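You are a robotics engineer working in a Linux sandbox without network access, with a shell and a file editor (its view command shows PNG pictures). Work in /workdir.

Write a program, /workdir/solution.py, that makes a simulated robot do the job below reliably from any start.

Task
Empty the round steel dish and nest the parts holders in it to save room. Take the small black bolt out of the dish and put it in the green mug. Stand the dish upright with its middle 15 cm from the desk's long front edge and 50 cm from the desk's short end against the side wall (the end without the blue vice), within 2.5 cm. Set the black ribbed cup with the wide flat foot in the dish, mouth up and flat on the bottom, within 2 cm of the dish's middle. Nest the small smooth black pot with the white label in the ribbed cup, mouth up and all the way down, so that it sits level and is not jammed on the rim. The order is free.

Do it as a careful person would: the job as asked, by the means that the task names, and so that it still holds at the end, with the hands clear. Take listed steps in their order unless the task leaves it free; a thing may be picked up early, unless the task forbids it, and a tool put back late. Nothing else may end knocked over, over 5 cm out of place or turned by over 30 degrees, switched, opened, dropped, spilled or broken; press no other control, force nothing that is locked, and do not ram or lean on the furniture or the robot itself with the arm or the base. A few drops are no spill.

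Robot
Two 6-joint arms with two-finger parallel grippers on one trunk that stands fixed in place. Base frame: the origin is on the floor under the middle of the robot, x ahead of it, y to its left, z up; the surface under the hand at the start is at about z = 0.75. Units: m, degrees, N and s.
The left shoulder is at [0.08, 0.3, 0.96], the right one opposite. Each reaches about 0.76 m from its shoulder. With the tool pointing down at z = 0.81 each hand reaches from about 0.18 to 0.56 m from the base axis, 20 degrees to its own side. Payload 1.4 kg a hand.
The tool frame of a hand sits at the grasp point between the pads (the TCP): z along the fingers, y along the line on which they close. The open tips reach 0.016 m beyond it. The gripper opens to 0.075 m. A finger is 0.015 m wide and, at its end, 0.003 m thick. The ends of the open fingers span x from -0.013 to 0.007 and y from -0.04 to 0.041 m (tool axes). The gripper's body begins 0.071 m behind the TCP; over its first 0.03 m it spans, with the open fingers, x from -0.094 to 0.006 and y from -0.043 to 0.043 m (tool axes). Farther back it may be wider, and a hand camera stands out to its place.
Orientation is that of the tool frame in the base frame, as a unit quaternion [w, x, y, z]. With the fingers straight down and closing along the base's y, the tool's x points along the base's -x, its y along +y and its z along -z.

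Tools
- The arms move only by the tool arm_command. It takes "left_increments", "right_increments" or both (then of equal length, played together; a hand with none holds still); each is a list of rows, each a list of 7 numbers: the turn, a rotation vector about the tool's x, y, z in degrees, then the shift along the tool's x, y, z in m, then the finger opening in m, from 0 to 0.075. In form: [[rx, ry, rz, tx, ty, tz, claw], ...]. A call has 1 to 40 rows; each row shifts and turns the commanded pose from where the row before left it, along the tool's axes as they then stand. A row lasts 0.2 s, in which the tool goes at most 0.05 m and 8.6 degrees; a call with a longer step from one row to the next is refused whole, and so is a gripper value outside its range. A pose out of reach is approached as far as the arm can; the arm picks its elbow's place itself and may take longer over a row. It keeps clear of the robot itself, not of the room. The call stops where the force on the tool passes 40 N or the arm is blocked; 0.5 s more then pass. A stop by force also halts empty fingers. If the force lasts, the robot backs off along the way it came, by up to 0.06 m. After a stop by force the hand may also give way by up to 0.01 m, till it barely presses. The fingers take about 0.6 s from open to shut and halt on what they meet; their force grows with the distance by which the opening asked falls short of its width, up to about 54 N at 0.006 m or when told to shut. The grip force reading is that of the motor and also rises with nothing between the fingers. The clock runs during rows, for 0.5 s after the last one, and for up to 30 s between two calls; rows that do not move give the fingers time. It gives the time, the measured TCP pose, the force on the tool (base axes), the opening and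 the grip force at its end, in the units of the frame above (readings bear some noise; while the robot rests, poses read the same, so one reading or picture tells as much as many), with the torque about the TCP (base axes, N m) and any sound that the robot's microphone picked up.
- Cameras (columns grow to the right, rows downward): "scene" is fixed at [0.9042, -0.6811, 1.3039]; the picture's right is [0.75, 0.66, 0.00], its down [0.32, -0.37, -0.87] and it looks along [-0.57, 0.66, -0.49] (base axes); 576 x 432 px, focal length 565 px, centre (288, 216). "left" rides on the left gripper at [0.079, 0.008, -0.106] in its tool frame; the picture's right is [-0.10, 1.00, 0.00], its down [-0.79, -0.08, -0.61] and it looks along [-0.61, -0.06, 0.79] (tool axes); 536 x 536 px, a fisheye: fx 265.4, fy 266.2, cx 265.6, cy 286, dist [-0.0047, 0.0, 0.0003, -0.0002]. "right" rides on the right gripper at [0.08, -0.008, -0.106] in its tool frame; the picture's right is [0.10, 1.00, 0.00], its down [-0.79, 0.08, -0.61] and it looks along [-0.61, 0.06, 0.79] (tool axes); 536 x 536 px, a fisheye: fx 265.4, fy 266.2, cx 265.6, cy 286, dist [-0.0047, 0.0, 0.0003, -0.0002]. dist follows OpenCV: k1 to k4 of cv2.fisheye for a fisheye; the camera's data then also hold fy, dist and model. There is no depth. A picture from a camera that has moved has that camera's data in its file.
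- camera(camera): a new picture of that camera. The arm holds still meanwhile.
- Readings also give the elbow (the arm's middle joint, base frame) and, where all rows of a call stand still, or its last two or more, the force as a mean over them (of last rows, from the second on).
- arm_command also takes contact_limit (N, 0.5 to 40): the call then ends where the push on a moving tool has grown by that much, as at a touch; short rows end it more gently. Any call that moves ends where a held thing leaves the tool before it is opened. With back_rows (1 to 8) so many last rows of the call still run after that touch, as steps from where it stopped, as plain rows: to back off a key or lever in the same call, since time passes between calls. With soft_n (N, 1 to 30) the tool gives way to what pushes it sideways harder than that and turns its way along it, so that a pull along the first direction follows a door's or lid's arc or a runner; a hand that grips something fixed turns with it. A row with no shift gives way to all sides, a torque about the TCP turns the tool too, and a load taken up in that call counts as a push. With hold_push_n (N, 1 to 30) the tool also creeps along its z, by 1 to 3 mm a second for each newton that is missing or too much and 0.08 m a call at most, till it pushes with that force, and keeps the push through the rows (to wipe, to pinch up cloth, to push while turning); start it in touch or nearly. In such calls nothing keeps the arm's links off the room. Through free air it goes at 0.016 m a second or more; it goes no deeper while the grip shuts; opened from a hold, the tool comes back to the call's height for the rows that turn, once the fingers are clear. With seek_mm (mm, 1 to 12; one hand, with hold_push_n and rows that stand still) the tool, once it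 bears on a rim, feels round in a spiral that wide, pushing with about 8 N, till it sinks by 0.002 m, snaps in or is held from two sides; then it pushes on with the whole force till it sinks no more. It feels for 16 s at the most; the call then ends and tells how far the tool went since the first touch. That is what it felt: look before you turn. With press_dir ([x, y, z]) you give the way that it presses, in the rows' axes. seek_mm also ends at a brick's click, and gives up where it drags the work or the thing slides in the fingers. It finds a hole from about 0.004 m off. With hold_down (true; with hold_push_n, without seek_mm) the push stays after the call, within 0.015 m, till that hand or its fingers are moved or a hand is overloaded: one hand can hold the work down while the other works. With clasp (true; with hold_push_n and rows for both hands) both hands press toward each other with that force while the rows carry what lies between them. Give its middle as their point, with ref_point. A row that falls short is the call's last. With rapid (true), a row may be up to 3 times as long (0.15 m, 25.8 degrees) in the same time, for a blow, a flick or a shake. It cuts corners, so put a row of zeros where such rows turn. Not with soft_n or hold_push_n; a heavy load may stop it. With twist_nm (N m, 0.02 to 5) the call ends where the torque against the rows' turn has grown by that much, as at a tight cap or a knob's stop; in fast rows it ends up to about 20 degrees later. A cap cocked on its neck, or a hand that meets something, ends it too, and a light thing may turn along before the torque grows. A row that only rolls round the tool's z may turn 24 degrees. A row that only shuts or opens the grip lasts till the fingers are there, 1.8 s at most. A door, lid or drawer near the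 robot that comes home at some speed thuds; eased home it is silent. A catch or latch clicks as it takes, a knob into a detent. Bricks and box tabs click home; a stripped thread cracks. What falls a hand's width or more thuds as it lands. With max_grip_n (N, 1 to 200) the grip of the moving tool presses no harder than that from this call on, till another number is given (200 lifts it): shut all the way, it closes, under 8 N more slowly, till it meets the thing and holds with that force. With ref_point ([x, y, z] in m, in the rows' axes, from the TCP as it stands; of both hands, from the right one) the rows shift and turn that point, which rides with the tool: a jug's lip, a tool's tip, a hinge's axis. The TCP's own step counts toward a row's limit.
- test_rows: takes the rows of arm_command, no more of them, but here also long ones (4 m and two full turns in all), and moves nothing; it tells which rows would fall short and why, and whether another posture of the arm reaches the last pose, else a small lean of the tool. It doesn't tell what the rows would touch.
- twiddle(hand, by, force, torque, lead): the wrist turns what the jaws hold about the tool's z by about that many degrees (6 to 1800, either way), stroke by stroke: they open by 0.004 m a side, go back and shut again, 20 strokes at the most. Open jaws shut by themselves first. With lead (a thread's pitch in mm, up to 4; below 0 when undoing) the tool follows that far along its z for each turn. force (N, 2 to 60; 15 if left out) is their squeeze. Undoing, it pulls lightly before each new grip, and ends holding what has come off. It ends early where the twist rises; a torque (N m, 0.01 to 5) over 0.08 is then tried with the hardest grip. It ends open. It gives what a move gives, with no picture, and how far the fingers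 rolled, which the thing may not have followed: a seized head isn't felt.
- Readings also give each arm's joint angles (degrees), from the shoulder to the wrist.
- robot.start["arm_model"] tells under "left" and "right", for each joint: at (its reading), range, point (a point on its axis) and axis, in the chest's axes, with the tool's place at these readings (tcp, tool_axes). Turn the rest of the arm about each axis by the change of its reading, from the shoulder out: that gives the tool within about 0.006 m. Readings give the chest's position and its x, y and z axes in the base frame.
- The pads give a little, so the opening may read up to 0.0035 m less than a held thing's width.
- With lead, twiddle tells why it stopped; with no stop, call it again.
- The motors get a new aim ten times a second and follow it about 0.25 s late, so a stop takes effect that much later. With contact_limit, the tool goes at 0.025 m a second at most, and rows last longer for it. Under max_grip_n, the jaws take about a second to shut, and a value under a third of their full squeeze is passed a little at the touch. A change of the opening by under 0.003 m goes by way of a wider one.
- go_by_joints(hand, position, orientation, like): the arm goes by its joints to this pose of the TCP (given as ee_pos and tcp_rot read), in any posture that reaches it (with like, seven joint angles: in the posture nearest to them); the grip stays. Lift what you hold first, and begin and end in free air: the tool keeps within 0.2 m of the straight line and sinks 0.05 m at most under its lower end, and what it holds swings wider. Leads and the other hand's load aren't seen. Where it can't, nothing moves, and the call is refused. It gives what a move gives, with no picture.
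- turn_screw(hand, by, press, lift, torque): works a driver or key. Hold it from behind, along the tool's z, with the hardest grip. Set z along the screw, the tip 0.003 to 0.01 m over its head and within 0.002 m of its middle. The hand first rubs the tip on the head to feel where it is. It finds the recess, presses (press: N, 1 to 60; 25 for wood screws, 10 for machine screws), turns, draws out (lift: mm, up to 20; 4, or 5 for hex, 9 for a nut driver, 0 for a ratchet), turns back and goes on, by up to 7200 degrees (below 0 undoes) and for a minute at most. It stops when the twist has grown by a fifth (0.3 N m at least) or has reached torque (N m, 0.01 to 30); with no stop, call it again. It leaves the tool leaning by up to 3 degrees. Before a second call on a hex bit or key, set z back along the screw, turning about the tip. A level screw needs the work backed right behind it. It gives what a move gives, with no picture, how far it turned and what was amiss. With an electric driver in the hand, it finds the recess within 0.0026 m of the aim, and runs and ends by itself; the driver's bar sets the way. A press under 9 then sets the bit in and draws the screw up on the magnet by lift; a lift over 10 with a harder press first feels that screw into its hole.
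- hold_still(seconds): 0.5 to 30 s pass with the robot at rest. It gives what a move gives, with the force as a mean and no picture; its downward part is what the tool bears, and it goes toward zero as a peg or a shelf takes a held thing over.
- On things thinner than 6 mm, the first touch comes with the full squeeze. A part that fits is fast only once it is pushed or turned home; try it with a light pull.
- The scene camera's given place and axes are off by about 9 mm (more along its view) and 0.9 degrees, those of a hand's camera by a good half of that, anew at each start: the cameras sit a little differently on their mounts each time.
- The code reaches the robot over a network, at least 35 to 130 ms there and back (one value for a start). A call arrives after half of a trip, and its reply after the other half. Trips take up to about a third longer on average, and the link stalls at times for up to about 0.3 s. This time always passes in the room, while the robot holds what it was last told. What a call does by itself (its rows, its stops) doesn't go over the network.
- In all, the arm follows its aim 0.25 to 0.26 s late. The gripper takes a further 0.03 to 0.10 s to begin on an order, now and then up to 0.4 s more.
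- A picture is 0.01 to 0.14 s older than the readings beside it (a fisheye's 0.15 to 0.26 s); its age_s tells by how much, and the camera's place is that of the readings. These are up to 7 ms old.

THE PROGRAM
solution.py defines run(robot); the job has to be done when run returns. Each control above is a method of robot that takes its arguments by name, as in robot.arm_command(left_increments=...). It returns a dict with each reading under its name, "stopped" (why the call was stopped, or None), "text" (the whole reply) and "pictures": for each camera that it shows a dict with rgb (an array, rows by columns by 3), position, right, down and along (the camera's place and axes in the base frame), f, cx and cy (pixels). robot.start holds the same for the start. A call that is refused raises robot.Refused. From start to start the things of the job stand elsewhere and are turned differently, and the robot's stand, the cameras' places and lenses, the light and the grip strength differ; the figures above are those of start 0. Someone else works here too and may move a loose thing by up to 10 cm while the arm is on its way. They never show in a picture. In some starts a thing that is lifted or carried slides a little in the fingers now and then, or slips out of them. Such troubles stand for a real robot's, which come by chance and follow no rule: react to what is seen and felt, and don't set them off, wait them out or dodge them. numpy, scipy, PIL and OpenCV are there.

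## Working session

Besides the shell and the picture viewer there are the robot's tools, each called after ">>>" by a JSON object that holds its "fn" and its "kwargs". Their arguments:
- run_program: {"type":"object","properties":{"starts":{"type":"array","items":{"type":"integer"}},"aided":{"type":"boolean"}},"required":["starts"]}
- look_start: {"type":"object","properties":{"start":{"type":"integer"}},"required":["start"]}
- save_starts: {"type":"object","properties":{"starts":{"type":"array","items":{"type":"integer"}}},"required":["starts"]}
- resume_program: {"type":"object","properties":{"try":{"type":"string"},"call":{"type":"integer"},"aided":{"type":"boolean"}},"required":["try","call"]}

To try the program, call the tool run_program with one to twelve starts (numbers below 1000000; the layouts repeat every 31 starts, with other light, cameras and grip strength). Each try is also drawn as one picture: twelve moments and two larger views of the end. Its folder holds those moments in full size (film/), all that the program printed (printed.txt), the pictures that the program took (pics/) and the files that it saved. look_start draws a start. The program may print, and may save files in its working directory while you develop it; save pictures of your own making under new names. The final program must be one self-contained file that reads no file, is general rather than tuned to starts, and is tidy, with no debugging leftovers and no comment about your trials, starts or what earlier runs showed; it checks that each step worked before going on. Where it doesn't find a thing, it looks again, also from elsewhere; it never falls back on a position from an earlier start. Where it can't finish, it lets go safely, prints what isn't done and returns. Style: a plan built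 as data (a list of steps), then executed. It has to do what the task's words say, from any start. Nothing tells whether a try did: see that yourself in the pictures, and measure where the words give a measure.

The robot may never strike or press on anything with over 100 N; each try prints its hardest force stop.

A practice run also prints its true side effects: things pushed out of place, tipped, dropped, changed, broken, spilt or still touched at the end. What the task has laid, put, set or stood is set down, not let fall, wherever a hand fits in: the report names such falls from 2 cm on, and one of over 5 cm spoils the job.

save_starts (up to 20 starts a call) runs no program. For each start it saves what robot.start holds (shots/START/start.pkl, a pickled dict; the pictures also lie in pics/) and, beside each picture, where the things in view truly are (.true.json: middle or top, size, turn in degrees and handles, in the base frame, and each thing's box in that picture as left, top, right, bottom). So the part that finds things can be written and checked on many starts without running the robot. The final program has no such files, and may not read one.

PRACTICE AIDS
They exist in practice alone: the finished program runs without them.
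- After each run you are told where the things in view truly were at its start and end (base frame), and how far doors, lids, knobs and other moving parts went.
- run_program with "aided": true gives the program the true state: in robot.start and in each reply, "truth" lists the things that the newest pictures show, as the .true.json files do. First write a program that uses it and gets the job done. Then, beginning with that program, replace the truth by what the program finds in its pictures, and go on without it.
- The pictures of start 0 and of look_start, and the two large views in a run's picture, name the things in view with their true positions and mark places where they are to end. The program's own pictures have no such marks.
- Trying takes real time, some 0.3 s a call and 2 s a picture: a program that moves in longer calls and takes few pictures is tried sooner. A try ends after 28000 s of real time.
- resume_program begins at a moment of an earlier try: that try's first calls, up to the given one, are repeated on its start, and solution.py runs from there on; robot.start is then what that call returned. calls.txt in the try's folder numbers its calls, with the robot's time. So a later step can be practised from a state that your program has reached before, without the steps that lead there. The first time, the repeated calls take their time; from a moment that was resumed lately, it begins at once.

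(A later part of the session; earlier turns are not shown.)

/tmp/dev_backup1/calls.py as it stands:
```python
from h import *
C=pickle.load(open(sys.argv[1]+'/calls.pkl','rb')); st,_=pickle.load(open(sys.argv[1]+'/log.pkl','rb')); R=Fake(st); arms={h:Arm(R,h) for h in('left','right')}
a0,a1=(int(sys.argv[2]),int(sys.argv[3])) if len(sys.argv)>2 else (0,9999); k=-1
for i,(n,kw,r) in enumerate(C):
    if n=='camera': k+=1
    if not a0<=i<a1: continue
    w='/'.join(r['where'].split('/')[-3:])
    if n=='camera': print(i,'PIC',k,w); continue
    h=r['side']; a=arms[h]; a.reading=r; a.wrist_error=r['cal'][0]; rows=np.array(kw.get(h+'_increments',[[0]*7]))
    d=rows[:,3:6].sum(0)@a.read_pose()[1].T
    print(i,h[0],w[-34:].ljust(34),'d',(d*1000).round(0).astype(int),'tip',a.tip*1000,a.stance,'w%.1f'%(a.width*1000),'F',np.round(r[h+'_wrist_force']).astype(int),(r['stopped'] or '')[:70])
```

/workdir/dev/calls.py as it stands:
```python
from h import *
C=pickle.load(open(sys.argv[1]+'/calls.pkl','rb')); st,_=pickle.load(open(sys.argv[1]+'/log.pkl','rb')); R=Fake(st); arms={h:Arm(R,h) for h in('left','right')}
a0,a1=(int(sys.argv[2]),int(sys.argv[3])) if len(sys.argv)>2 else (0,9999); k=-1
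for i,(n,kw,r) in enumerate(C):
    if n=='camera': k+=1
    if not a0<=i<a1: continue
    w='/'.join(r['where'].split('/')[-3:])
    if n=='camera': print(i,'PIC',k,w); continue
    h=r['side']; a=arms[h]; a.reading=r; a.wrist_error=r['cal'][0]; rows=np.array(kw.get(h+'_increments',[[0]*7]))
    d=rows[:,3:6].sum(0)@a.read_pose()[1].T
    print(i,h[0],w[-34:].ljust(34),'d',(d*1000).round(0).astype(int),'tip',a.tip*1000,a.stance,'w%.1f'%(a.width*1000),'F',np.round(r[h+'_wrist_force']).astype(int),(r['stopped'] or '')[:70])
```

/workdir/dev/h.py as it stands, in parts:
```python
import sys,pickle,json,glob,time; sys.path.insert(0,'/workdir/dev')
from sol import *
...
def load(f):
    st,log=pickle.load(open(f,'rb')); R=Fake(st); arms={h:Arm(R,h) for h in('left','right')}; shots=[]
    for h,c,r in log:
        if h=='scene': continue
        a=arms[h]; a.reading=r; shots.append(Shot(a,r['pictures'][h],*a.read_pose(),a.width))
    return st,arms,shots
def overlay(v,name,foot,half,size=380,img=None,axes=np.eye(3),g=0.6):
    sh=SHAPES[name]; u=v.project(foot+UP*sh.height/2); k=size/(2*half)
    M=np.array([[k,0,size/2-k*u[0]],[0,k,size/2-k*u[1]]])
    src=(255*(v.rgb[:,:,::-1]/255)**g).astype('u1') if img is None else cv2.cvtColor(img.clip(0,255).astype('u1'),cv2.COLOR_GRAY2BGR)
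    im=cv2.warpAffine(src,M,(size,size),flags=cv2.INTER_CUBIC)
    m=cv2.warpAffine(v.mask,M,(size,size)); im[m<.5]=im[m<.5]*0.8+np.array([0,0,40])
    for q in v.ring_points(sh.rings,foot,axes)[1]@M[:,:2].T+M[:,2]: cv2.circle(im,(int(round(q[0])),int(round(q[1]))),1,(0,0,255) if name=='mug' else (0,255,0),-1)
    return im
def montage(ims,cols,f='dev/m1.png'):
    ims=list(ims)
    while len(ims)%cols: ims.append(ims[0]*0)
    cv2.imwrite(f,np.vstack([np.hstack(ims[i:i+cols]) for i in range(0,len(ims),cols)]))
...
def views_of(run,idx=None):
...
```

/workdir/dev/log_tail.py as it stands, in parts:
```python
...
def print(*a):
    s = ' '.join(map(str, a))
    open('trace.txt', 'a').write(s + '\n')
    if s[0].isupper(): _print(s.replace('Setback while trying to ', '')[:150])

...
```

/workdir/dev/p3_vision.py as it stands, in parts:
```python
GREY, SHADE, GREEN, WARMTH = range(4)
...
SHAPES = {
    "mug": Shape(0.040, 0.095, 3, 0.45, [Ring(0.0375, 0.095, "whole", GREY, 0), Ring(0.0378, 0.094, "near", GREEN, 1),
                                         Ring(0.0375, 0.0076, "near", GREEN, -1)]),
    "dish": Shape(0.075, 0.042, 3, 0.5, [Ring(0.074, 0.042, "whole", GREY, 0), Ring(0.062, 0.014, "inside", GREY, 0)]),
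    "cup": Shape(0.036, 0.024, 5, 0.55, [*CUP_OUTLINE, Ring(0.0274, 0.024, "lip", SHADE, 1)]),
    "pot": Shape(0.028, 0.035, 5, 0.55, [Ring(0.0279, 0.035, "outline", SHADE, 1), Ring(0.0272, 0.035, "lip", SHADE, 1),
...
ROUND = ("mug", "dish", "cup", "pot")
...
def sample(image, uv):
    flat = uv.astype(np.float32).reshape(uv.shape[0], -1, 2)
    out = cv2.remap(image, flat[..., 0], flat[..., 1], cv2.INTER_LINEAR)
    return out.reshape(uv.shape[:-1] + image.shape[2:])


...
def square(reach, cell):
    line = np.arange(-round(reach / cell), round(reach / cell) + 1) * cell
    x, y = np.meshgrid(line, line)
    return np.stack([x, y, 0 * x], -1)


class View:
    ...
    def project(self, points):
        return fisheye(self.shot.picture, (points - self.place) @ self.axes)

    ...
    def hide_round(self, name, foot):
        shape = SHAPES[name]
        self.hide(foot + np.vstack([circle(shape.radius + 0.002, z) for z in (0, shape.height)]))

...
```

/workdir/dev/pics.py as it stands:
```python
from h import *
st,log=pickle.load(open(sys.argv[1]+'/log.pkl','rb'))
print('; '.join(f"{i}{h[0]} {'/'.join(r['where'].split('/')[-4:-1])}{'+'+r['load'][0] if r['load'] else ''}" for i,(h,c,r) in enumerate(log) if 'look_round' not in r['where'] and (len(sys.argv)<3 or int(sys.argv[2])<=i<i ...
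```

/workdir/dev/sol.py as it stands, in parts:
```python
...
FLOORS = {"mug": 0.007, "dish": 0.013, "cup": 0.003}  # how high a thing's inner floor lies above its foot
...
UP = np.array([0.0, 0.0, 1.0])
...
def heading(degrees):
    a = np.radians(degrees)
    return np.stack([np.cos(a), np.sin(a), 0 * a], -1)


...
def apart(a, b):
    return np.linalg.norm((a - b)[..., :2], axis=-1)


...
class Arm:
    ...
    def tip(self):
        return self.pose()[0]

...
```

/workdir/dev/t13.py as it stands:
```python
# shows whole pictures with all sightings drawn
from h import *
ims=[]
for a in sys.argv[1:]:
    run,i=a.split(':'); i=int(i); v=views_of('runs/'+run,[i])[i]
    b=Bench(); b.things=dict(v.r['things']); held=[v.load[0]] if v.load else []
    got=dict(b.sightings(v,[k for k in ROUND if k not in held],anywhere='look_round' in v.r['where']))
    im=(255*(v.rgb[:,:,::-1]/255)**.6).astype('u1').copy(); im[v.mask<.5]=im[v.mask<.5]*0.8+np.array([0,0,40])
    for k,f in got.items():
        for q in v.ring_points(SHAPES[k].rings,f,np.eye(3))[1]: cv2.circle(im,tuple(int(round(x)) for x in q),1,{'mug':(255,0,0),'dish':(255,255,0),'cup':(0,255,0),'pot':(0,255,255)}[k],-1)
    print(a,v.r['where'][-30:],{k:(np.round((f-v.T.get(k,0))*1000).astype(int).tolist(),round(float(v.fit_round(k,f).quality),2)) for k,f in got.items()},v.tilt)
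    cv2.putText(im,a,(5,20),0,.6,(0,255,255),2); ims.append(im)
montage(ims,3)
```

>>> {"fn": "run_program", "kwargs": {"starts": [41,37,35,38,39,40,42,51], "aided": true}}

```text
start 41: the program ran to its end; ended at 275 s after 239 calls; force stops 0; side effects: none; picture: runs/020_start41/film.png
truly, at the start (base frame, m): short five-millimetre bolt middle [0.261, -0.46, 0.767], turned -135.0 degrees; mug middle [0.099, -0.53, 0.797], turned -49.0 degrees; steel parts dish middle [0.269, -0.453, 0.771], turned -135.0 degrees; ribbed end cap middle [0.584, -0.223, 0.762], turned 114.0 degrees; small black pot middle [0.486, -0.135, 0.767], turned -71.0 degrees; vented controller lid middle [0.415, -0.588, 0.784], turned -106.0 degrees; black controller box middle [0.422, -0.59, 0.766], turned -114.0 degrees; medium eight-millimetre bolt middle [0.587, -0.343, 0.755], turned -125.0 degrees
truly, at the end (base frame, m): mug middle [0.099, -0.53, 0.797], turned -50.0 degrees; steel parts dish middle [0.397, -0.341, 0.771], turned -104.0 degrees; ribbed end cap middle [0.392, -0.342, 0.776], turned 94.0 degrees; small black pot middle [0.392, -0.342, 0.79], turned -101.0 degrees; vented controller lid middle [0.415, -0.588, 0.784], turned -106.0 degrees; medium eight-millimetre bolt middle [0.587, -0.343, 0.755], turned -125.0 degrees; black controller box middle [0.422, -0.59, 0.766], turned -114.0 degrees
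truly, parts that move: controller power button slides from 0 (shut) to 2 (open) mm: -0 at the start, -0 to -0 on the way, -0 at the end
survey the desk: the desk's end at the wall was not seen
All done.

start 37: the program ran to its end; ended at 249 s after 221 calls; force stops 0; side effects: none; picture: runs/020_start37/film.png
truly, at the start (base frame, m): short five-millimetre bolt middle [0.46, -0.141, 0.767], turned -90.0 degrees; mug middle [0.505, -0.314, 0.797], turned -20.0 degrees; steel parts dish middle [0.46, -0.13, 0.771], turned -90.0 degrees; desk front strip top [0.445, -0.6, 0.75], turned -90.0 degrees; ribbed end cap middle [0.378, 0.26, 0.762], turned 174.0 degrees; small black pot middle [0.498, 0.237, 0.767], turned 117.0 degrees; medium eight-millimetre bolt middle [0.608, 0.173, 0.755], turned -80.0 degrees; long eight-millimetre bolt middle [0.601, 0.463, 0.755], turned -100.0 degrees; vented controller lid middle [0.659, -0.122, 0.784], turned -61.0 degrees; short eight-millimetre bolt middle [0.666, 0.449, 0.755], turned -60.0 degrees; cross screwdriver middle [0.615, -0.55, 0.765], turned -82.0 degrees; black controller box middle [0.666, -0.119, 0.766], turned -69.0 degrees; chalk stub middle [0.719, 0.488, 0.755], turned -66.0 degrees; chalk stick middle [0.751, 0.478, 0.755], turned -80.0 degrees; black controller box cord middle [0.767, 0.128, 0.764]; long six-millimetre bolt middle [0.745, 0.063, 0.754], turned 110.0 degrees
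truly, at the end (base frame, m): mug middle [0.504, -0.315, 0.797], turned -22.0 degrees; steel parts dish middle [0.472, 0.052, 0.771], turned -67.0 degrees; desk front strip top [0.445, -0.6, 0.75], turned -90.0 degrees; ribbed end cap middle [0.47, 0.052, 0.776], turned 152.0 degrees; small black pot middle [0.47, 0.052, 0.787], turned 97.0 degrees; medium eight-millimetre bolt middle [0.608, 0.173, 0.755], turned -80.0 degrees
truly, parts that move: controller power button slides from 0 (shut) to 2 (open) mm: -0 at the start, -0 to -0 on the way, -0 at the end
All done.

start 35: the program ran to its end; ended at 437 s after 368 calls; force stops 0; side effects: none; picture: runs/020_start35/film.png
truly, at the start (base frame, m): short five-millimetre bolt middle [0.261, -0.39, 0.767], turned -135.0 degrees; mug middle [0.038, -0.511, 0.797], turned 95.0 degrees; steel parts dish middle [0.269, -0.382, 0.771], turned -135.0 degrees; ribbed end cap middle [0.651, -0.089, 0.762], turned 102.0 degrees; small black pot middle [0.535, -0.028, 0.767], turned 178.0 degrees; controller power button middle [0.416, -0.472, 0.768], slid to -0.0 (shut 0.0, open 0.002); medium eight-millimetre bolt middle [0.587, -0.273, 0.755], turned -125.0 degrees; vented controller lid middle [0.415, -0.517, 0.784], turned -106.0 degrees; black controller box middle [0.422, -0.52, 0.766], turned -114.0 degrees; long six-millimetre bolt middle [0.607, -0.448, 0.754], turned 65.0 degrees; black controller box cord middle [0.668, -0.417, 0.764]; short six-millimetre bolt middle [0.63, -0.486, 0.754], turned 15.0 degrees; six-millimetre nut middle [0.668, -0.477, 0.752], turned -118.0 degrees; controller plug middle [0.826, -0.402, 0.88], turned -135.0 degrees
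truly, at the end (base frame, m): mug middle [0.038, -0.51, 0.797], turned 95.0 degrees; steel parts dish middle [0.4, -0.26, 0.771], turned -108.0 degrees; ribbed end cap middle [0.402, -0.264, 0.776], turned 85.0 degrees; small black pot middle [0.402, -0.264, 0.787], turned 159.0 degrees; vented controller lid middle [0.415, -0.517, 0.784], turned -106.0 degrees; black controller box middle [0.422, -0.52, 0.766], turned -114.0 degrees; medium eight-millimetre bolt middle [0.587, -0.273, 0.755], turned -125.0 degrees
truly, parts that move: controller power button slides from 0 (shut) to 2 (open) mm: -0 at the start, -0 to -0 on the way, -0 at the end
survey the desk: the cup was not seen
see where the bolt is: the bolt was not seen
stand the dish on its spot: the right arm was stopped: stopped in row 1 (right hand): the held thing left the tool; the commanded pose is now the meas
All done.

start 38: the program ran to its end; ended at 251 s after 238 calls; force stops 0; side effects: none; picture: runs/020_start38/film.png
truly, at the start (base frame, m): short five-millimetre bolt middle [0.51, -0.091, 0.767], turned -90.0 degrees; mug middle [0.558, -0.238, 0.797], turned -20.0 degrees; steel parts dish middle [0.51, -0.08, 0.771], turned -90.0 degrees; desk front strip top [0.495, -0.55, 0.75], turned -90.0 degrees; ribbed end cap middle [0.447, 0.382, 0.762], turned 117.0 degrees; small black pot middle [0.407, 0.252, 0.767], turned 98.0 degrees; cross screwdriver middle [0.665, -0.5, 0.765], turned -82.0 degrees; vented controller lid middle [0.709, -0.072, 0.784], turned -61.0 degrees; black controller box middle [0.716, -0.069, 0.766], turned -69.0 degrees; yellow bolt middle [0.665, -0.64, 0.768], turned -78.0 degrees; yellow nut middle [0.665, -0.64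, 0.764], turned -78.0 degrees
truly, at the end (base frame, m): mug middle [0.558, -0.238, 0.797], turned -20.0 degrees; steel parts dish middle [0.522, 0.096, 0.771], turned -71.0 degrees; desk front strip top [0.495, -0.55, 0.75], turned -90.0 degrees; ribbed end cap middle [0.52, 0.095, 0.776], turned 77.0 degrees; small black pot middle [0.52, 0.095, 0.785], turned 103.0 degrees
truly, parts that move: controller power button slides from 0 (shut) to 2 (open) mm: -0 at the start, -0 to -0 on the way, -0 at the end
nest the pot in the cup: the pot is not where it was
All done.

start 39: the program ran to its end; ended at 306 s after 284 calls; force stops 0; side effects: none; picture: runs/020_start39/film.png
truly, at the start (base frame, m): short five-millimetre bolt middle [0.46, -0.091, 0.767], turned -90.0 degrees; mug middle [0.529, -0.273, 0.797], turned -141.0 degrees; steel parts dish middle [0.46, -0.08, 0.771], turned -90.0 degrees; desk front strip top [0.445, -0.55, 0.75], turned -90.0 degrees; ribbed end cap middle [0.403, 0.249, 0.762], turned 113.0 degrees; small black pot middle [0.366, 0.35, 0.767], turned -58.0 degrees; cross screwdriver middle [0.615, -0.5, 0.765], turned -82.0 degrees; vented controller lid middle [0.659, -0.072, 0.784], turned -61.0 degrees; black controller box middle [0.666, -0.069, 0.766], turned -69.0 degrees; yellow bolt middle [0.615, -0.64, 0.768], turned -78.0 degrees; yellow nut middle [0.615, -0.64, 0.764], turned -78.0 degrees
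truly, at the end (base frame, m): mug middle [0.529, -0.273, 0.797], turned -141.0 degrees; steel parts dish middle [0.472, 0.106, 0.771], turned -80.0 degrees; desk front strip top [0.445, -0.55, 0.75], turned -90.0 degrees; ribbed end cap middle [0.469, 0.106, 0.776], turned 93.0 degrees; small black pot middle [0.469, 0.106, 0.79], turned -101.0 degrees; medium eight-millimetre bolt middle [0.608, 0.223, 0.755], turned -80.0 degrees
truly, parts that move: controller power button slides from 0 (shut) to 2 (open) mm: -0 at the start, -0 to -0 on the way, -0 at the end
stand the dish on its spot: the fingers landed on something before they were round the dish
set the ribbed cup in the dish: the cup is not where it was
All done.

start 40: the program ran to its end; ended at 231 s after 219 calls; force stops 0; side effects: none; picture: runs/020_start40/film.png
truly, at the start (base frame, m): short five-millimetre bolt middle [0.46, -0.091, 0.767], turned -90.0 degrees; mug middle [0.48, -0.323, 0.797], turned -61.0 degrees; steel parts dish middle [0.46, -0.08, 0.771], turned -90.0 degrees; desk front strip top [0.445, -0.55, 0.75], turned -90.0 degrees; ribbed end cap middle [0.441, 0.354, 0.762], turned 137.0 degrees; small black pot middle [0.354, 0.254, 0.767], turned -93.0 degrees; medium eight-millimetre bolt middle [0.608, 0.223, 0.755], turned -80.0 degrees; cross screwdriver middle [0.615, -0.5, 0.765], turned -82.0 degrees; long eight-millimetre bolt middle [0.601, 0.513, 0.755], turned -100.0 degrees; short eight-millimetre bolt middle [0.666, 0.499, 0.755], turned -60.0 degrees; vented controller lid middle [0.659, -0.072, 0.784], turned -61.0 degrees; black controller box middle [0.666, -0.069, 0.766], turned -69.0 degrees; black controller box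 cord middle [0.767, 0.178, 0.764]; long six-millimetre bolt middle [0.745, 0.113, 0.754], turned 110.0 degrees; chalk stub middle [0.719, 0.538, 0.755], turned -66.0 degrees; yellow bolt middle [0.615, -0.64, 0.768], turned -78.0 degrees
truly, at the end (base frame, m): mug middle [0.48, -0.323, 0.797], turned -61.0 degrees; steel parts dish middle [0.468, 0.1, 0.771], turned -71.0 degrees; desk front strip top [0.445, -0.55, 0.75], turned -90.0 degrees; ribbed end cap middle [0.469, 0.1, 0.776], turned 108.0 degrees; small black pot middle [0.469, 0.1, 0.79], turned -113.0 degrees; medium eight-millimetre bolt middle [0.608, 0.223, 0.755], turned -80.0 degrees
truly, parts that move: controller power button slides from 0 (shut) to 2 (open) mm: -0 at the start, -0 to -0 on the way, -0 at the end
All done.

start 42: the program ran to its end; ended at 291 s after 274 calls; force stops 0; side effects: none; picture: runs/020_start42/film.png
truly, at the start (base frame, m): short five-millimetre bolt middle [0.46, -0.091, 0.767], turned -90.0 degrees; mug middle [0.462, -0.327, 0.797], turned -1.0 degrees; steel parts dish middle [0.46, -0.08, 0.771], turned -90.0 degrees; desk front strip top [0.445, -0.55, 0.75], turned -90.0 degrees; ribbed end cap middle [0.509, 0.362, 0.762], turned -89.0 degrees; small black pot middle [0.398, 0.278, 0.767], turned 32.0 degrees; medium eight-millimetre bolt middle [0.608, 0.223, 0.755], turned -80.0 degrees; cross screwdriver middle [0.615, -0.5, 0.765], turned -82.0 degrees; long eight-millimetre bolt middle [0.601, 0.513, 0.755], turned -100.0 degrees; vented controller lid middle [0.659, -0.072, 0.784], turned -61.0 degrees; short eight-millimetre bolt middle [0.666, 0.499, 0.755], turned -60.0 degrees; controller power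 button middle [0.628, -0.04, 0.768], slid to -0.0 (shut 0.0, open 0.002); black controller box middle [0.666, -0.069, 0.766], turned -69.0 degrees; black controller box cord middle [0.767, 0.178, 0.764]; yellow bolt middle [0.615, -0.64, 0.768], turned -78.0 degrees; yellow nut middle [0.615, -0.64, 0.764], turned -78.0 degrees
truly, at the end (base frame, m): mug middle [0.462, -0.327, 0.797], turned -1.0 degrees; steel parts dish middle [0.469, 0.099, 0.771], turned -78.0 degrees; desk front strip top [0.445, -0.55, 0.75], turned -90.0 degrees; ribbed end cap middle [0.467, 0.102, 0.776], turned -122.0 degrees; small black pot middle [0.467, 0.102, 0.785], turned 6.0 degrees; medium eight-millimetre bolt middle [0.608, 0.223, 0.755], turned -80.0 degrees
truly, parts that move: controller power button slides from 0 (shut) to 2 (open) mm: -0 at the start, -0 to -0 on the way, -0 at the end
stand the dish on its spot: the fingers landed on something before they were round the dish
nest the pot in the cup: the pot is not where it was
All done.

start 51: the program ran to its end; ended at 249 s after 243 calls; force stops 0; side effects: none; picture: runs/020_start51/film.png
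truly, at the start (base frame, m): short five-millimetre bolt middle [0.56, -0.091, 0.767], turned -90.0 degrees; mug middle [0.582, -0.369, 0.797], turned 24.0 degrees; steel parts dish middle [0.56, -0.08, 0.771], turned -90.0 degrees; desk front strip top [0.545, -0.55, 0.75], turned -90.0 degrees; ribbed end cap middle [0.589, 0.375, 0.762], turned -75.0 degrees; small black pot middle [0.451, 0.35, 0.767], turned -118.0 degrees; medium eight-millimetre bolt middle [0.708, 0.223, 0.755], turned -80.0 degrees; cross screwdriver middle [0.715, -0.5, 0.765], turned -82.0 degrees; long eight-millimetre bolt middle [0.701, 0.513, 0.755], turned -100.0 degrees; short eight-millimetre bolt middle [0.766, 0.499, 0.755], turned -60.0 degrees; vented controller lid middle [0.759, -0.072, 0.784], turned -61.0 degrees; black controller box middle [0.766, -0.069, 0.766], turned -69.0 degrees
truly, at the end (base frame, m): mug middle [0.582, -0.369, 0.797], turned 23.0 degrees; steel parts dish middle [0.57, 0.1, 0.771], turned -71.0 degrees; desk front strip top [0.545, -0.55, 0.75], turned -90.0 degrees; ribbed end cap middle [0.571, 0.098, 0.776], turned -97.0 degrees; small black pot middle [0.571, 0.098, 0.785], turned -148.0 degrees
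truly, parts that move: controller power button slides from 0 (shut) to 2 (open) mm: -0 at the start, -0 to -0 on the way, -0 at the end
set the ribbed cup in the dish: the cup is not where it was
All done.
```

```bash
cd /workdir; python3 dev/ev.py runs/020_*; for r in 39 42; do grep -v -E "askew|gauge" runs/020_start$r/trace.txt | sed -n 5,9p; python3 dev/calls.py runs/020_start$r | awk '/PIC 14 /,/recover/' | cut -c1-150 | tail -9; python3 dev/t13.py 020_start$r:14 020_start$r:15; done; grep -v -E "askew|gauge" runs/020_start35/trace.txt | tr '\n' ';' | cut -c1-1200
```

```text
020_start35 dish [-4, -1] spot [-1, 0] cup 4 pot 0 z6 t2 bolt 19 z760 | 36:dish [118, 105, 0] t0
020_start37 dish [2, 2] spot [0, 8] cup 2 pot 0 z6 t1 bolt 22 z760 | 
020_start38 dish [2, -4] spot [-7, -9] cup 2 pot 0 z4 t0 bolt 19 z760 | 23:pot [27, -80, 0] t0
020_start39 dish [2, 6] spot [3, 7] cup 3 pot 0 z9 t1 bolt 14 z760 | 27:cup [85, -13, 0] t0
020_start40 dish [-2, 0] spot [-1, -2] cup 1 pot 0 z9 t1 bolt 17 z760 | 
020_start41 dish [1, -10] spot [-1, -7] cup 5 pot 0 z9 t1 bolt 18 z760 | 
020_start42 dish [-1, -1] spot [2, 2] cup 4 pot 0 z4 t1 bolt 10 z760 | 32:pot [-32, 71, 0] t0
020_start51 dish [0, 0] spot [2, 3] cup 2 pot 0 z4 t0 bolt 19 z760 | 18:cup [-53, 24, 0] t0
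bolt in mug 40
dish left 0.2 [-70.  20.  22.] [-50.  20.  22.]
Setback while trying to stand the dish on its spot: the fingers landed on something before they were round the dish
dish left 0.2 [-20.  20. -22.] [-10.  20. -22.]
set dish [-1. -0. -6.]
92 l take/approach/creep                d [  5 -10 -10] tip [389.7 -82.8 870. ] [-67.5  19.4  20.5] w33.8 F [-2  6 -1] 
93 l take/approach/creep                d [  5 -10 -10] tip [389.7 -82.8 870. ] [-67.5  19.4  20.5] w33.8 F [-3  6 -1] 
94 l take/approach/creep                d [-13  22  23] tip [372.7 -63.9 884.4] [-58.9  16.7  15. ] w33.8 F [ 1 -4 -1] 
95 PIC 15 approach/sight/look
96 l play/take/creep                    d [  5 -31 -10] tip [382.6 -79.9 879.8] [-63.6  19.4  18.4] w33.8 F [-2  5 -2] 
97 l play/take/creep                    d [ -1 -15 -10] tip [382.7 -79.9 880. ] [-63.6  19.4  18.4] w33.8 F [1 2 0] 
98 l play/take/creep                    d [ -1 -15 -10] tip [382.7 -79.9 880. ] [-63.6  19.4  18.4] w33.8 F [ 0  0 -1] 
99 l play/take/creep                    d [ 0 30 22] tip [379.9 -53.4 906.4] [-45.4  18.    8.3] w33.8 F [-2  2 -1] 
100 l recover/let_go/creep               d [ 0  0 10] tip [380.1 -54.4 920. ] [-45.4  18.5   7.9] w33.8 F [ 0 -1  1] 
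020_start39:14 /play/take/approach/sight/look {'dish': ([5, 8, 1], 0.71)} {'bolt': 3, 'mug': 0, 'dish': 0, 'cup': 0, 'pot': 0, 'box': 0}
020_start39:15 /play/take/approach/sight/look {'dish': ([7, 11, 3], 0.72)} {'bolt': 3, 'mug': 0, 'dish': 0, 'cup': 0, 'pot': 0, 'box': 0}
bolt in mug 30
dish left 0.2 [-70.  15.  22.] [-50.  15.  22.]
Setback while trying to stand the dish on its spot: the fingers landed on something before they were round the dish
dish left 0.2 [-20.  20. -22.] [-10.  20. -22.]
set dish [ 0. -1. -6.]
92 l take/approach/creep                d [  5 -19 -10] tip [392.  -77.  872.2] [-66.6  14.6  20.8] w34.6 F [-2  5 -1] 
93 l take/approach/creep                d [  5 -19 -10] tip [392.  -77.1 872.2] [-66.6  14.6  20.8] w34.6 F [-2  6 -1] 
94 l take/approach/creep                d [  5 -18 -10] tip [392.  -77.1 872.2] [-66.6  14.6  20.8] w34.6 F [-2  6 -1] 
95 l take/approach/creep                d [  5 -18 -10] tip [391.9 -77.1 872.2] [-66.6  14.6  20.8] w34.6 F [-3  6  0] 
96 l take/approach/creep                d [-18  42  23] tip [375.2 -36.3 882.3] [-54.8  11.8  16.8] w34.6 F [ 4 -8  1] 
97 PIC 15 approach/sight/look
98 l play/take/creep                    d [  1 -61  -9] tip [381.1 -69.9 890.3] [-62.   15.2  19.3] w34.6 F [-3  6 -1] 
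99 l play/take/creep                    d [-1 17 15] tip [378.9 -54.7 893.6] [-55.5  14.2  17.6] w34.6 F [-2  2 -3] 
100 l recover/let_go/creep               d [ 0  0 10] tip [379.6 -55.7 904.5] [-55.5  14.5  17.5] w34.6 F [-2  1 -1] 
020_start42:14 /play/take/approach/sight/look {'dish': ([7, 5, -1], 0.68)} {'bolt': 3, 'mug': 0, 'dish': 0, 'cup': 0, 'pot': 0, 'box': 0}
020_start42:15 /play/take/approach/sight/look {'dish': ([8, 9, 0], 0.65)} {'bolt': 3, 'mug': 0, 'dish': 0, 'cup': 0, 'pot': 0, 'box': 0}
Setback while trying to survey the desk: the cup was not seen;bolt in dish 17;bolt in None 24;bolt in None 2;bolt in None 6;bolt in None 1;bolt in mug 15;Setback while trying to see where the bolt is: the bolt was not seen;bolt in dish 20;bolt right 0.7 [50.  0.  0.] [-170.   20.    0.];bolt in dish 35;bolt in dish 30;bolt in mug 27;dish right 0.1 [-20.  10. -22.] [ 10.  10. -22.];Setback while trying to stand the dish on its spot: the right arm was stopped: stopped in row 1 (right hand): the held thing left the tool; the commanded pose is now the measured one;dish right 0.0 [10. 15. 22.] [10. 15. 22.];set dish [-1.  1.  0.];cup right 2.5 [20. 40.  0.] [10. 40.  0.];set cup [4. 1. 1.];pot right 0.4 [30. 30.  0.] [10. 30.  0.];rim [ 5. -0. 16.];rim [ 5. -0. 15.];rim [ 5. -1. 14.];rim [4. 1. 2.];All done.;
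```

```bash
cd /workdir && cat > /tmp/e.py <<'EOF'
import pickle,glob,re,collections
C=pickle.load(open('runs/020_start39/calls.pkl','rb'))
for i in (89,92): print(i,C[i][2]['where'][-30:],C[i][2]['text'][:900],'\n')
for run in sorted(glob.glob('runs/01[789]_*')+glob.glob('runs/02*')):
    C=pickle.load(open(run+'/calls.pkl','rb')); o=collections.Counter()
    for n,k,r in C:
        if n=='arm_command':
            t=r['text'].split('time')[0].strip()
            o[re.sub(r'[-\d.]+','#',t)[:150]]+=1
    print(run[5:],[(k,v) for k,v in o.items() if v<100]) if len(o)>1 else 0
EOF
python3 /tmp/e.py | cut -c1-700
```

```text
89 /play/take/approach/sight/look taken 

92 bring/play/take/approach/creep time: 114.4
left_ee_pos: [0.3843, -0.0854, 0.886]
left_tcp_rot: [0.201, 0.556, 0.805, 0.058]
left_wrist_force: [-2.3, 6.3, -0.6]
left_torque: [0.0, 0.02, 0.03]
left_width: 0.0338
left_finger_force: 0.0
left_joint angles: [55.9, 46.6, 0.0, 62.3, 51.5, 104.3, -15.8]
left_elbow: [0.1794, 0.1249, 1.1434]
left hand out of reach, approached as far as the arm can: row 1 (row 1: the arm would meet the other arm; short by 0.015 m and 3.0 degrees)
right_ee_pos: [0.2656, -0.2705, 1.0266]
right_tcp_rot: [-0.013, -0.084, 0.996, -0.014]
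right_wrist_force: [1.3, 0.0, 0.3]
right_torque: [0.09, -0.09, 0.02]
right_width: 0.0746
right_finger_force: 0.0
right_joint angles: [9.4, -2.3, 0.0, 96.5, 87.3, 91.5, -0.2]
right_elbow: [0.0682, -0.2958, 1.2208]
left joints allow a turn about the tool's z of: [0.0, -140.0]
chest position: [0.0001, -0.0001, 0.9598]
chest axes: [[1.0, 0.0, 0.0], [0.0, 1.0, 0.0], [0.0, 0 
```

```bash
cd /workdir && cat > /tmp/e.py <<'EOF'
import pickle,glob,re,collections
for run in sorted(glob.glob('runs/01[2789]_*')+glob.glob('runs/02*')):
    C=pickle.load(open(run+'/calls.pkl','rb')); o=collections.defaultdict(list)
    for i,(n,k,r) in enumerate(C):
        if n=='arm_command':
            for l in r['text'].split('\n'):
                if 'out of reach' in l or 'short by' in l:
                    o[r['side'][0]+' '+'/'.join(r['where'].split('/')[-3:-1])+' '+re.sub(r'.*row \d+: (.*?);.*',r'\1',l)[:60]].append((i,re.findall(r'short by ([\d.]+)',l)[-1:]))
    if o: print(run[5:],[(k,len(v),v[0]) for k,v in o.items()])
print([k for k in C[5][2].keys()])
EOF
python3 /tmp/e.py | cut -c1-500
```

```text
012_start11 [('l take/approach the arm would meet the other arm', 2, (91, ['0.013'])), ('l approach/travel the arm would meet the other arm', 3, (92, ['0.01'])), ('l inspect/park joint 4 at its end (1 is at the shoulder)', 1, (228, ['0.018']))]
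012_start3 [('l travel/park joint 4 at its end (1 is at the shoulder)', 13, (24, ['0.01'])), ('l park/travel joint 4 at its end (1 is at the shoulder)', 35, (25, ['0.01'])), ('r recover/look_round joint 4 at its end (1 is at the shoulder)', 20, (56, ['0.009'])), ('r look_round/travel joint 4 at its end (1 is at the shoulder)', 59, (57, ['0.01'])), ('r travel/park joint 4 at its end (1 is at the shoulder)', 11, (69, ['0.009'])), ('r park/travel joint 4 at its end (1 is at the shoulder)', 23, (70,
012_start4 [('r survey/look_round joint 4 at its end (1 is at the shoulder)', 1, (31, ['0.012'])), ('r look_round/travel joint 4 at its end (1 is at the shoulder)', 21, (32, ['0.009'])), ('r travel/park joint 4 at its end (1 is at the shoulder)', 1, (246, ['0.004'])), ('l recover/look_round joint 4 at its end (1 is at the shoulder)', 3, (248, ['0.019'])), ('l look_round/travel joint 4 at its end (1 is at the shoulder)', 15, (249, ['0.011'])), ('r recover/look_round joint 4 at its end (1 is at th
012_start5 [('l recover/look_round joint 4 at its end (1 is at the shoulder)', 3, (251, ['0.018'])), ('l look_round/travel joint 4 at its end (1 is at the shoulder)', 9, (252, ['0.008'])), ('r recover/look_round joint 4 at its end (1 is at the shoulder)', 4, (268, ['0.01'])), ('r look_round/travel joint 4 at its end (1 is at the shoulder)', 12, (269, ['0.018']))]
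017_start12 [('r attempt/find_bolt joint 4 at its end (1 is at the shoulder)', 1, (82, ['0.004']))]
017_start14 [('l recover/look_round joint 4 at its end (1 is at the shoulder)', 3, (273, ['0.018'])), ('l look_round/travel joint 4 at its end (1 is at the shoulder)', 23, (274, ['0.01'])), ('r recover/look_round joint 4 at its end (1 is at the shoulder)', 4, (306, ['0.01'])), ('r look_round/travel joint 4 at its end (1 is at the shoulder)', 12, (307, ['0.018']))]
017_start3 [('r park/travel joint 4 at its end (1 is at the shoulder)', 2, (88, ['0.007'])), ("l set_down/release the arm can't take that pose from this posture", 1, (126, ['0.0'])), ('l inspect/park joint 4 at its end (1 is at the shoulder)', 1, (230, ['0.009'])), ('l park/travel joint 4 at its end (1 is at the shoulder)', 1, (231, ['0.007']))]
017_start4 [('r survey/look_round joint 4 at its end (1 is at the shoulder)', 1, (31, ['0.019'])), ('r look_round/travel joint 4 at its end (1 is at the shoulder)', 18, (32, ['0.01'])), ('r travel/park joint 4 at its end (1 is at the shoulder)', 1, (127, ['0.008'])), ('l recover/look_round joint 4 at its end (1 is at the shoulder)', 3, (130, ['0.02'])), ('l look_round/travel joint 4 at its end (1 is at the shoulder)', 9, (131, ['0.016'])), ('r recover/look_round joint 4 at its end (1 is at the s
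018_start15 [('l recover/look_round joint 4 at its end (1 is at the shoulder)', 3, (342, ['0.015'])), ('l look_round/travel joint 4 at its end (1 is at the shoulder)', 9, (343, ['0.012'])), ('r recover/look_round joint 4 at its end (1 is at the shoulder)', 4, (359, ['0.01'])), ('r look_round/travel joint 4 at its end (1 is at the shoulder)', 12, (360, ['0.008']))]
018_start16 [("l set_down/release the arm can't take that pose from this posture", 1, (125, ['0.0'])), ('l inspect/park joint 4 at its end (1 is at the shoulder)', 1, (232, ['0.01']))]
018_start21 [("r set_down/release the arm can't take that pose from this posture", 1, (116, ['0.0'])), ('r travel/park joint 4 at its end (1 is at the shoulder)', 1, (124, ['0.009'])), ('r park/travel joint 4 at its end (1 is at the shoulder)', 1, (125, ['0.006'])), ('r recover/look_round joint 4 at its end (1 is at the shoulder)', 1, (188, ['0.011']))]
018_start22 [('r set_down/release the arm would meet the other arm', 2, (119, ['0.011']))]
019_start24 [('r travel/park joint 4 at its end (1 is at the shoulder)', 1, (85, ['0.009']))]
019_start26 [('l take/approach the arm would meet the other arm', 2, (88, ['0.006']))]
019_start27 [('r recover/look_round joint 4 at its end (1 is at the shoulder)', 1, (71, ['0.011'])), ('r look_round/travel joint 4 at its end (1 is at the shoulder)', 3, (72, ['0.019'])), ('r travel/park joint 4 at its end (1 is at the shoulder)', 1, (148, ['0.009'])), ('r park/travel joint 4 at its end (1 is at the shoulder)', 2, (149, ['0.006']))]
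019_start30 [('r travel/park joint 4 at its end (1 is at the shoulder)', 1, (85, ['0.005'])), ('r park/travel joint 4 at its end (1 is at the shoulder)', 1, (86, ['0.013']))]
019_start37 [('r set_down/release the arm would meet the other arm', 2, (121, ['0.011'])), ('r park/travel the arm would meet the other arm', 1, (126, ['0.005'])), ('l travel/park joint 4 at its end (1 is at the shoulder)', 1, (285, ['0.01'])), ('l inspect/park joint 4 at its end (1 is at the shoulder)', 1, (351, ['0.018'])), ('l park/travel joint 4 at its end (1 is at the shoulder)', 2, (352, ['0.01']))]
020_start35 [("r attempt/find_bolt the arm would meet the robot's body", 1, (47, ['0.014'])), ("r find_bolt/travel the arm would meet the robot's body", 3, (48, ['0.02'])), ('r travel/park joint 4 at its end (1 is at the shoulder)', 2, (65, ['0.008'])), ('l recover/look_round joint 4 at its end (1 is at the shoulder)', 3, (67, ['0.011'])), ('l look_round/travel joint 4 at its end (1 is at the shoulder)', 9, (68, ['0.01'])), ('r recover/look_round joint 4 at its end (1 is at the shoulder)', 5, (8
020_start37 [('r set_down/release the arm would meet the other arm', 2, (120, ['0.008']))]
020_start39 [('l take/approach the arm would meet the other arm', 5, (85, ['0.014'])), ('l approach/travel the arm would meet the other arm', 3, (86, ['0.013'])), ('l play/take the arm would meet the other arm', 3, (96, ['0.014'])), ('l recover/look_round joint 4 at its end (1 is at the shoulder)', 1, (103, ['0.009'])), ('l look_round/travel joint 4 at its end (1 is at the shoulder)', 3, (104, ['0.016'])), ('l travel/park joint 4 at its end (1 is at the shoulder)', 1, (113, ['0.009'])), ('l park
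020_start42 [('l take/approach the arm would meet the other arm', 5, (87, ['0.017'])), ('l approach/travel the arm would meet the other arm', 3, (88, ['0.013'])), ('l play/take the arm would meet the other arm', 1, (98, ['0.005']))]
020_start51 [('r attempt/find_bolt joint 4 at its end (1 is at the shoulder)', 1, (82, ['0.002']))]
['stopped', 'text', 'taken', 'truth', 'where', 'side', 'cal', 'load']
```

```bash
cd /workdir && python3 dev/pics.py runs/020_start35 0 32; cat dev/t9.py; cat > /tmp/f.py <<'EOF'
import sys; sys.path.insert(0,'/workdir/dev')
from h import *
ims=[]
for a in sys.argv[1:]:
    run,i=a.split(':'); i=int(i); v=views_of('runs/'+run,[i])[i]
    im=overlay(v,'dish',v.T['dish'],120,400); cv2.putText(im,a,(5,20),0,.6,(0,255,255),2); ims.append(im)
montage(ims,4)
EOF
python3 /tmp/f.py 020_start35:14 020_start35:27 020_start35:28 020_start35:29 019_start41:7 019_start41:9 018_start22:7 018_start22:9
```

```text
14r attempt/attempt/find_bolt; 15r attempt/attempt/find_bolt; 16r attempt/attempt/find_bolt; 17r attempt/attempt/find_bolt; 18r attempt/attempt/find_bolt; 19r attempt/attempt/find_bolt; 27r attempt/attempt/find_bolt; 28r take/approach/sight; 29r take/approach/sight; 30r drop_in_mug/approach/sight+bolt; 31r drop_in_mug/approach/sight+bolt
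from h import *
for run in sys.argv[1:]:
    V=views_of(run); n=int(run.split('start')[1]); T=truth(n)
    for i,v in V.items():
        if 'survey' in v.r['where'] or 'look_round' in v.r['where'] or v.load: continue
        th=v.r['things']; b=v.T.get('bolt'); o=f"{run[5:]} {i} "
        for h,reach in(('dish',.06),('mug',.024)):
            c=th[h]+UP*(FLOORS[h]+.0035)
            if apart(c,v.place)<(.2 if h=='dish' else .03):
                q,p,y=v.find_bolt(c,reach); has=b is not None and apart(b,c)<reach+.01
                o+=f"{h} {'HAS' if has else 'no '} q{q:.0f} "+(f"{np.round((p-b)[:2]*1000)} y{y} " if has else '')
        q,p,y=v.find_bolt(np.array([*v.arm.tip[:2],.7535]),.15); o+=f" | desk q{q:.0f} {np.round(p[:2]*1000)}" if q>20 else ''
        if len(o)>16: print(o)
```

View /workdir/dev/m1.png

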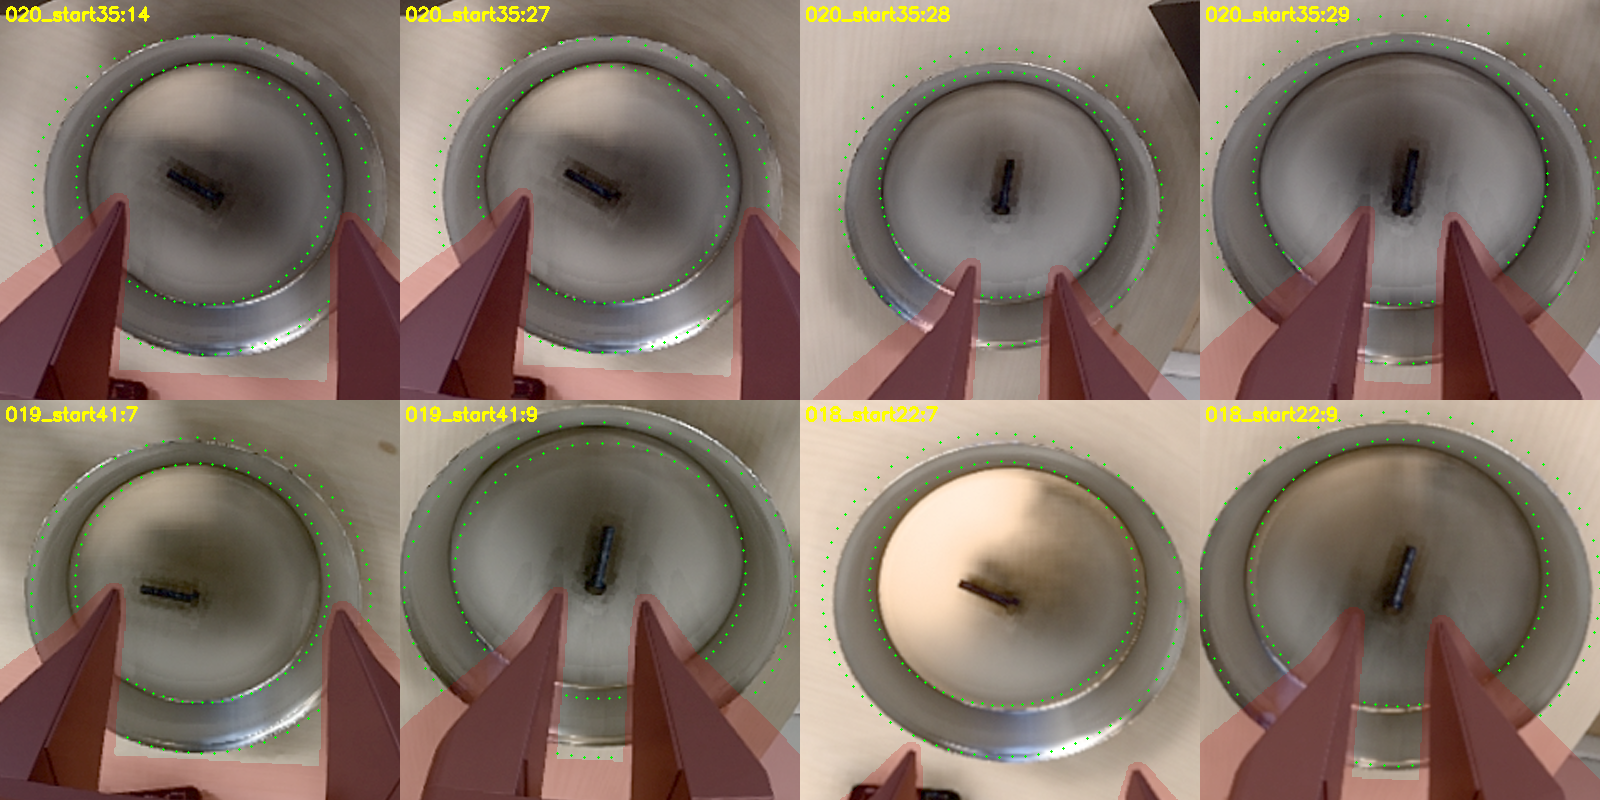

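```bash
cd /workdir && cat > dev/t29.py <<'EOF'
# collects flattened patches for the bolt detector
from h import *
D=[]
for run in sys.argv[1:]:
    st,log=pickle.load(open(run+'/log.pkl','rb'))
    idx=[i for i,(h,c,r) in enumerate(log[:-1]) if 'look_round' not in r['where'] and 'inspect' not in r['where'] and apart(r['things']['cup'],r['things']['dish'])>0.1 and not(r['load'] and r['load'][0]!='bolt')]
    for i,v in views_of(run,idx).items():
        th=log[i+1][2]['things']; b=v.T.get('bolt')
        for k in ('dish','mug','desk'):
            c=(th[k]+UP*(FLOORS[k]+.0035)) if k!='desk' else np.array([*v.arm.tip[:2],.7535])
            if k!='desk' and apart(c,v.place)>(.2 if k=='dish' else .055): continue
            if k=='desk':
                if i%3: continue
                for n in ROUND: v.hide_round(n,th[n])
            reach=SHAPES[k].radius-.013 if k!='desk' else .1
            grid=c+square(reach+.02,.0008); uv=v.project(grid); has=b is not None and not v.load and apart(b,c)<reach+.01 and k!='desk'
            if k=='mug' and not v.load and 'find_bolt' not in v.r['where']: continue
            D.append(dict(id=f'{run[5:]}:{i}',k=k,has=has,L=sample(v.layers,uv),mask=sample(v.mask,uv),r=apart(grid,c),reach=reach,db=apart(grid,b) if has else None))
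pickle.dump(D,open('/tmp/bolts.pkl','wb')); print(len(D))
EOF
python3 dev/t29.py runs/01[789]_* runs/020_*; cat > dev/t30.py <<'EOF'
from h import *
D=pickle.load(open('/tmp/bolts.pkl','rb')); patch=square(.02,.0008)
def score(d):
    shade=d['L'][...,SHADE]; hidden=cv2.dilate((d['mask']<.99).astype('u1'),np.ones((15,15)))>0; out={}
    for yaw in range(0,180,9):
        al,ac=patch@heading(yaw),patch@heading(yaw+90)
        def mean(x,y,hl,hw):
            box=(abs(al-x)<hl)&(abs(ac-y)<hw); return cv2.filter2D(shade,-1,box/box.sum())
        thirds=[mean(x,0,.004,.0012) for x in(-.008,0,.008)]; bar=np.max(thirds,0)
        sides=[mean(0,y,.009,.0012) for y in(-.0062,.0062)]; ends=[mean(x,0,.0015,.002) for x in(-.0175,.0175)]
        wide=np.mean([mean(x,0,.004,.002) for x in(-.008,0,.008)],0)
        ridge=np.min([np.minimum(mean(x,-.0062,.004,.0012),mean(x,.0062,.004,.0012))-t for x,t in zip((-.008,0,.008),thirds)],0)
        endc=np.minimum(ends[0]-thirds[0],ends[1]-thirds[2])
        V={'now':np.min(sides+ends,0)-bar,'local':np.minimum(ridge,endc),'local2':np.minimum(ridge,1.5*endc),'mean':np.min(sides+ends,0)-np.mean(thirds,0),'mix':(np.minimum(ridge,endc)*2+np.mean(sides+ends,0)-wide)/3}
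        for k,c in V.items():
            c=np.where(hidden|(d['r']>d['reach']),0,c); j=np.unravel_index(c.argmax(),c.shape)
            out[k]=max(out.get(k,(-1,)),(float(c[j]),float(d['r'][j]),float(d['db'][j]) if d['has'] else 0))
    return out
S=[score(d) for d in D]
for k in ('dish','mug','desk'):
    for var in S[0]:
        P=sorted((s[var][0]*(s[var][2]<.025),d['id']) for d,s in zip(D,S) if d['k']==k and d['has']); N=sorted(((s[var][0],round(s[var][1]*1000)) for d,s in zip(D,S) if d['k']==k and not d['has']),reverse=True)
        print(k,var,len(P),[round(p[0]) for p in P[:8]],len(N),[(round(a),b) for a,b in N[:6]])
EOF
python3 dev/t30.py
```

```text
438
Still running in the background as job /tmp/bash_jobs.1000/735945bb39d9 (pid 6374).
```

```bash
cd /tmp/bash_jobs.1000/735945bb39d9; ls; cat rc 2>/dev/null; cat stdout; tail -5 stderr; ps aux | grep -c "[t]30.py"
```

```text
pid
rc
stderr
stdout
waiter
0
438
dish now 111 [0, 9, 17, 18, 19, 19, 20, 21] 145 [(13, 59), (12, 61), (12, 62), (12, 59), (12, 58), (11, 60)]
dish local 111 [0, 10, 14, 18, 20, 20, 20, 21] 145 [(13, 62), (13, 59), (12, 56), (12, 56), (11, 59), (11, 57)]
dish local2 111 [0, 0, 0, 10, 18, 20, 20, 21] 145 [(19, 62), (18, 59), (15, 59), (15, 58), (15, 61), (15, 59)]
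dish mean 111 [0, 12, 19, 20, 21, 22, 23, 23] 145 [(15, 62), (15, 59), (15, 62), (14, 59), (14, 62), (14, 59)]
dish mix 111 [14, 16, 17, 20, 22, 24, 24, 24] 145 [(17, 52), (15, 62), (14, 59), (14, 56), (14, 56), (13, 38)]
mug now 34 [27, 30, 35, 35, 35, 35, 36, 38] 1 [(15, 26)]
mug local 34 [29, 30, 30, 34, 35, 35, 36, 37] 1 [(14, 25)]
mug local2 34 [35, 36, 37, 40, 42, 43, 43, 43] 1 [(14, 25)]
mug mean 34 [33, 34, 37, 37, 39, 40, 40, 40] 1 [(15, 26)]
mug mix 34 [32, 33, 34, 36, 36, 37, 38, 39] 1 [(19, 27)]
desk now 0 [] 147 [(30, 68), (28, 97), (27, 80), (26, 60), (25, 88), (25, 51)]
desk local 0 [] 147 [(28, 82), (21, 98), (20, 100), (20, 62), (19, 29), (19, 58)]
desk local2 0 [] 147 [(38, 82), (25, 61), (25, 30), (24, 93), (24, 63), (24, 22)]
desk mean 0 [] 147 [(33, 96), (32, 68), (30, 80), (29, 82), (28, 60), (26, 98)]
desk mix 0 [] 147 [(31, 82), (28, 95), (22, 55), (22, 88), (22, 100), (22, 53)]
0
```

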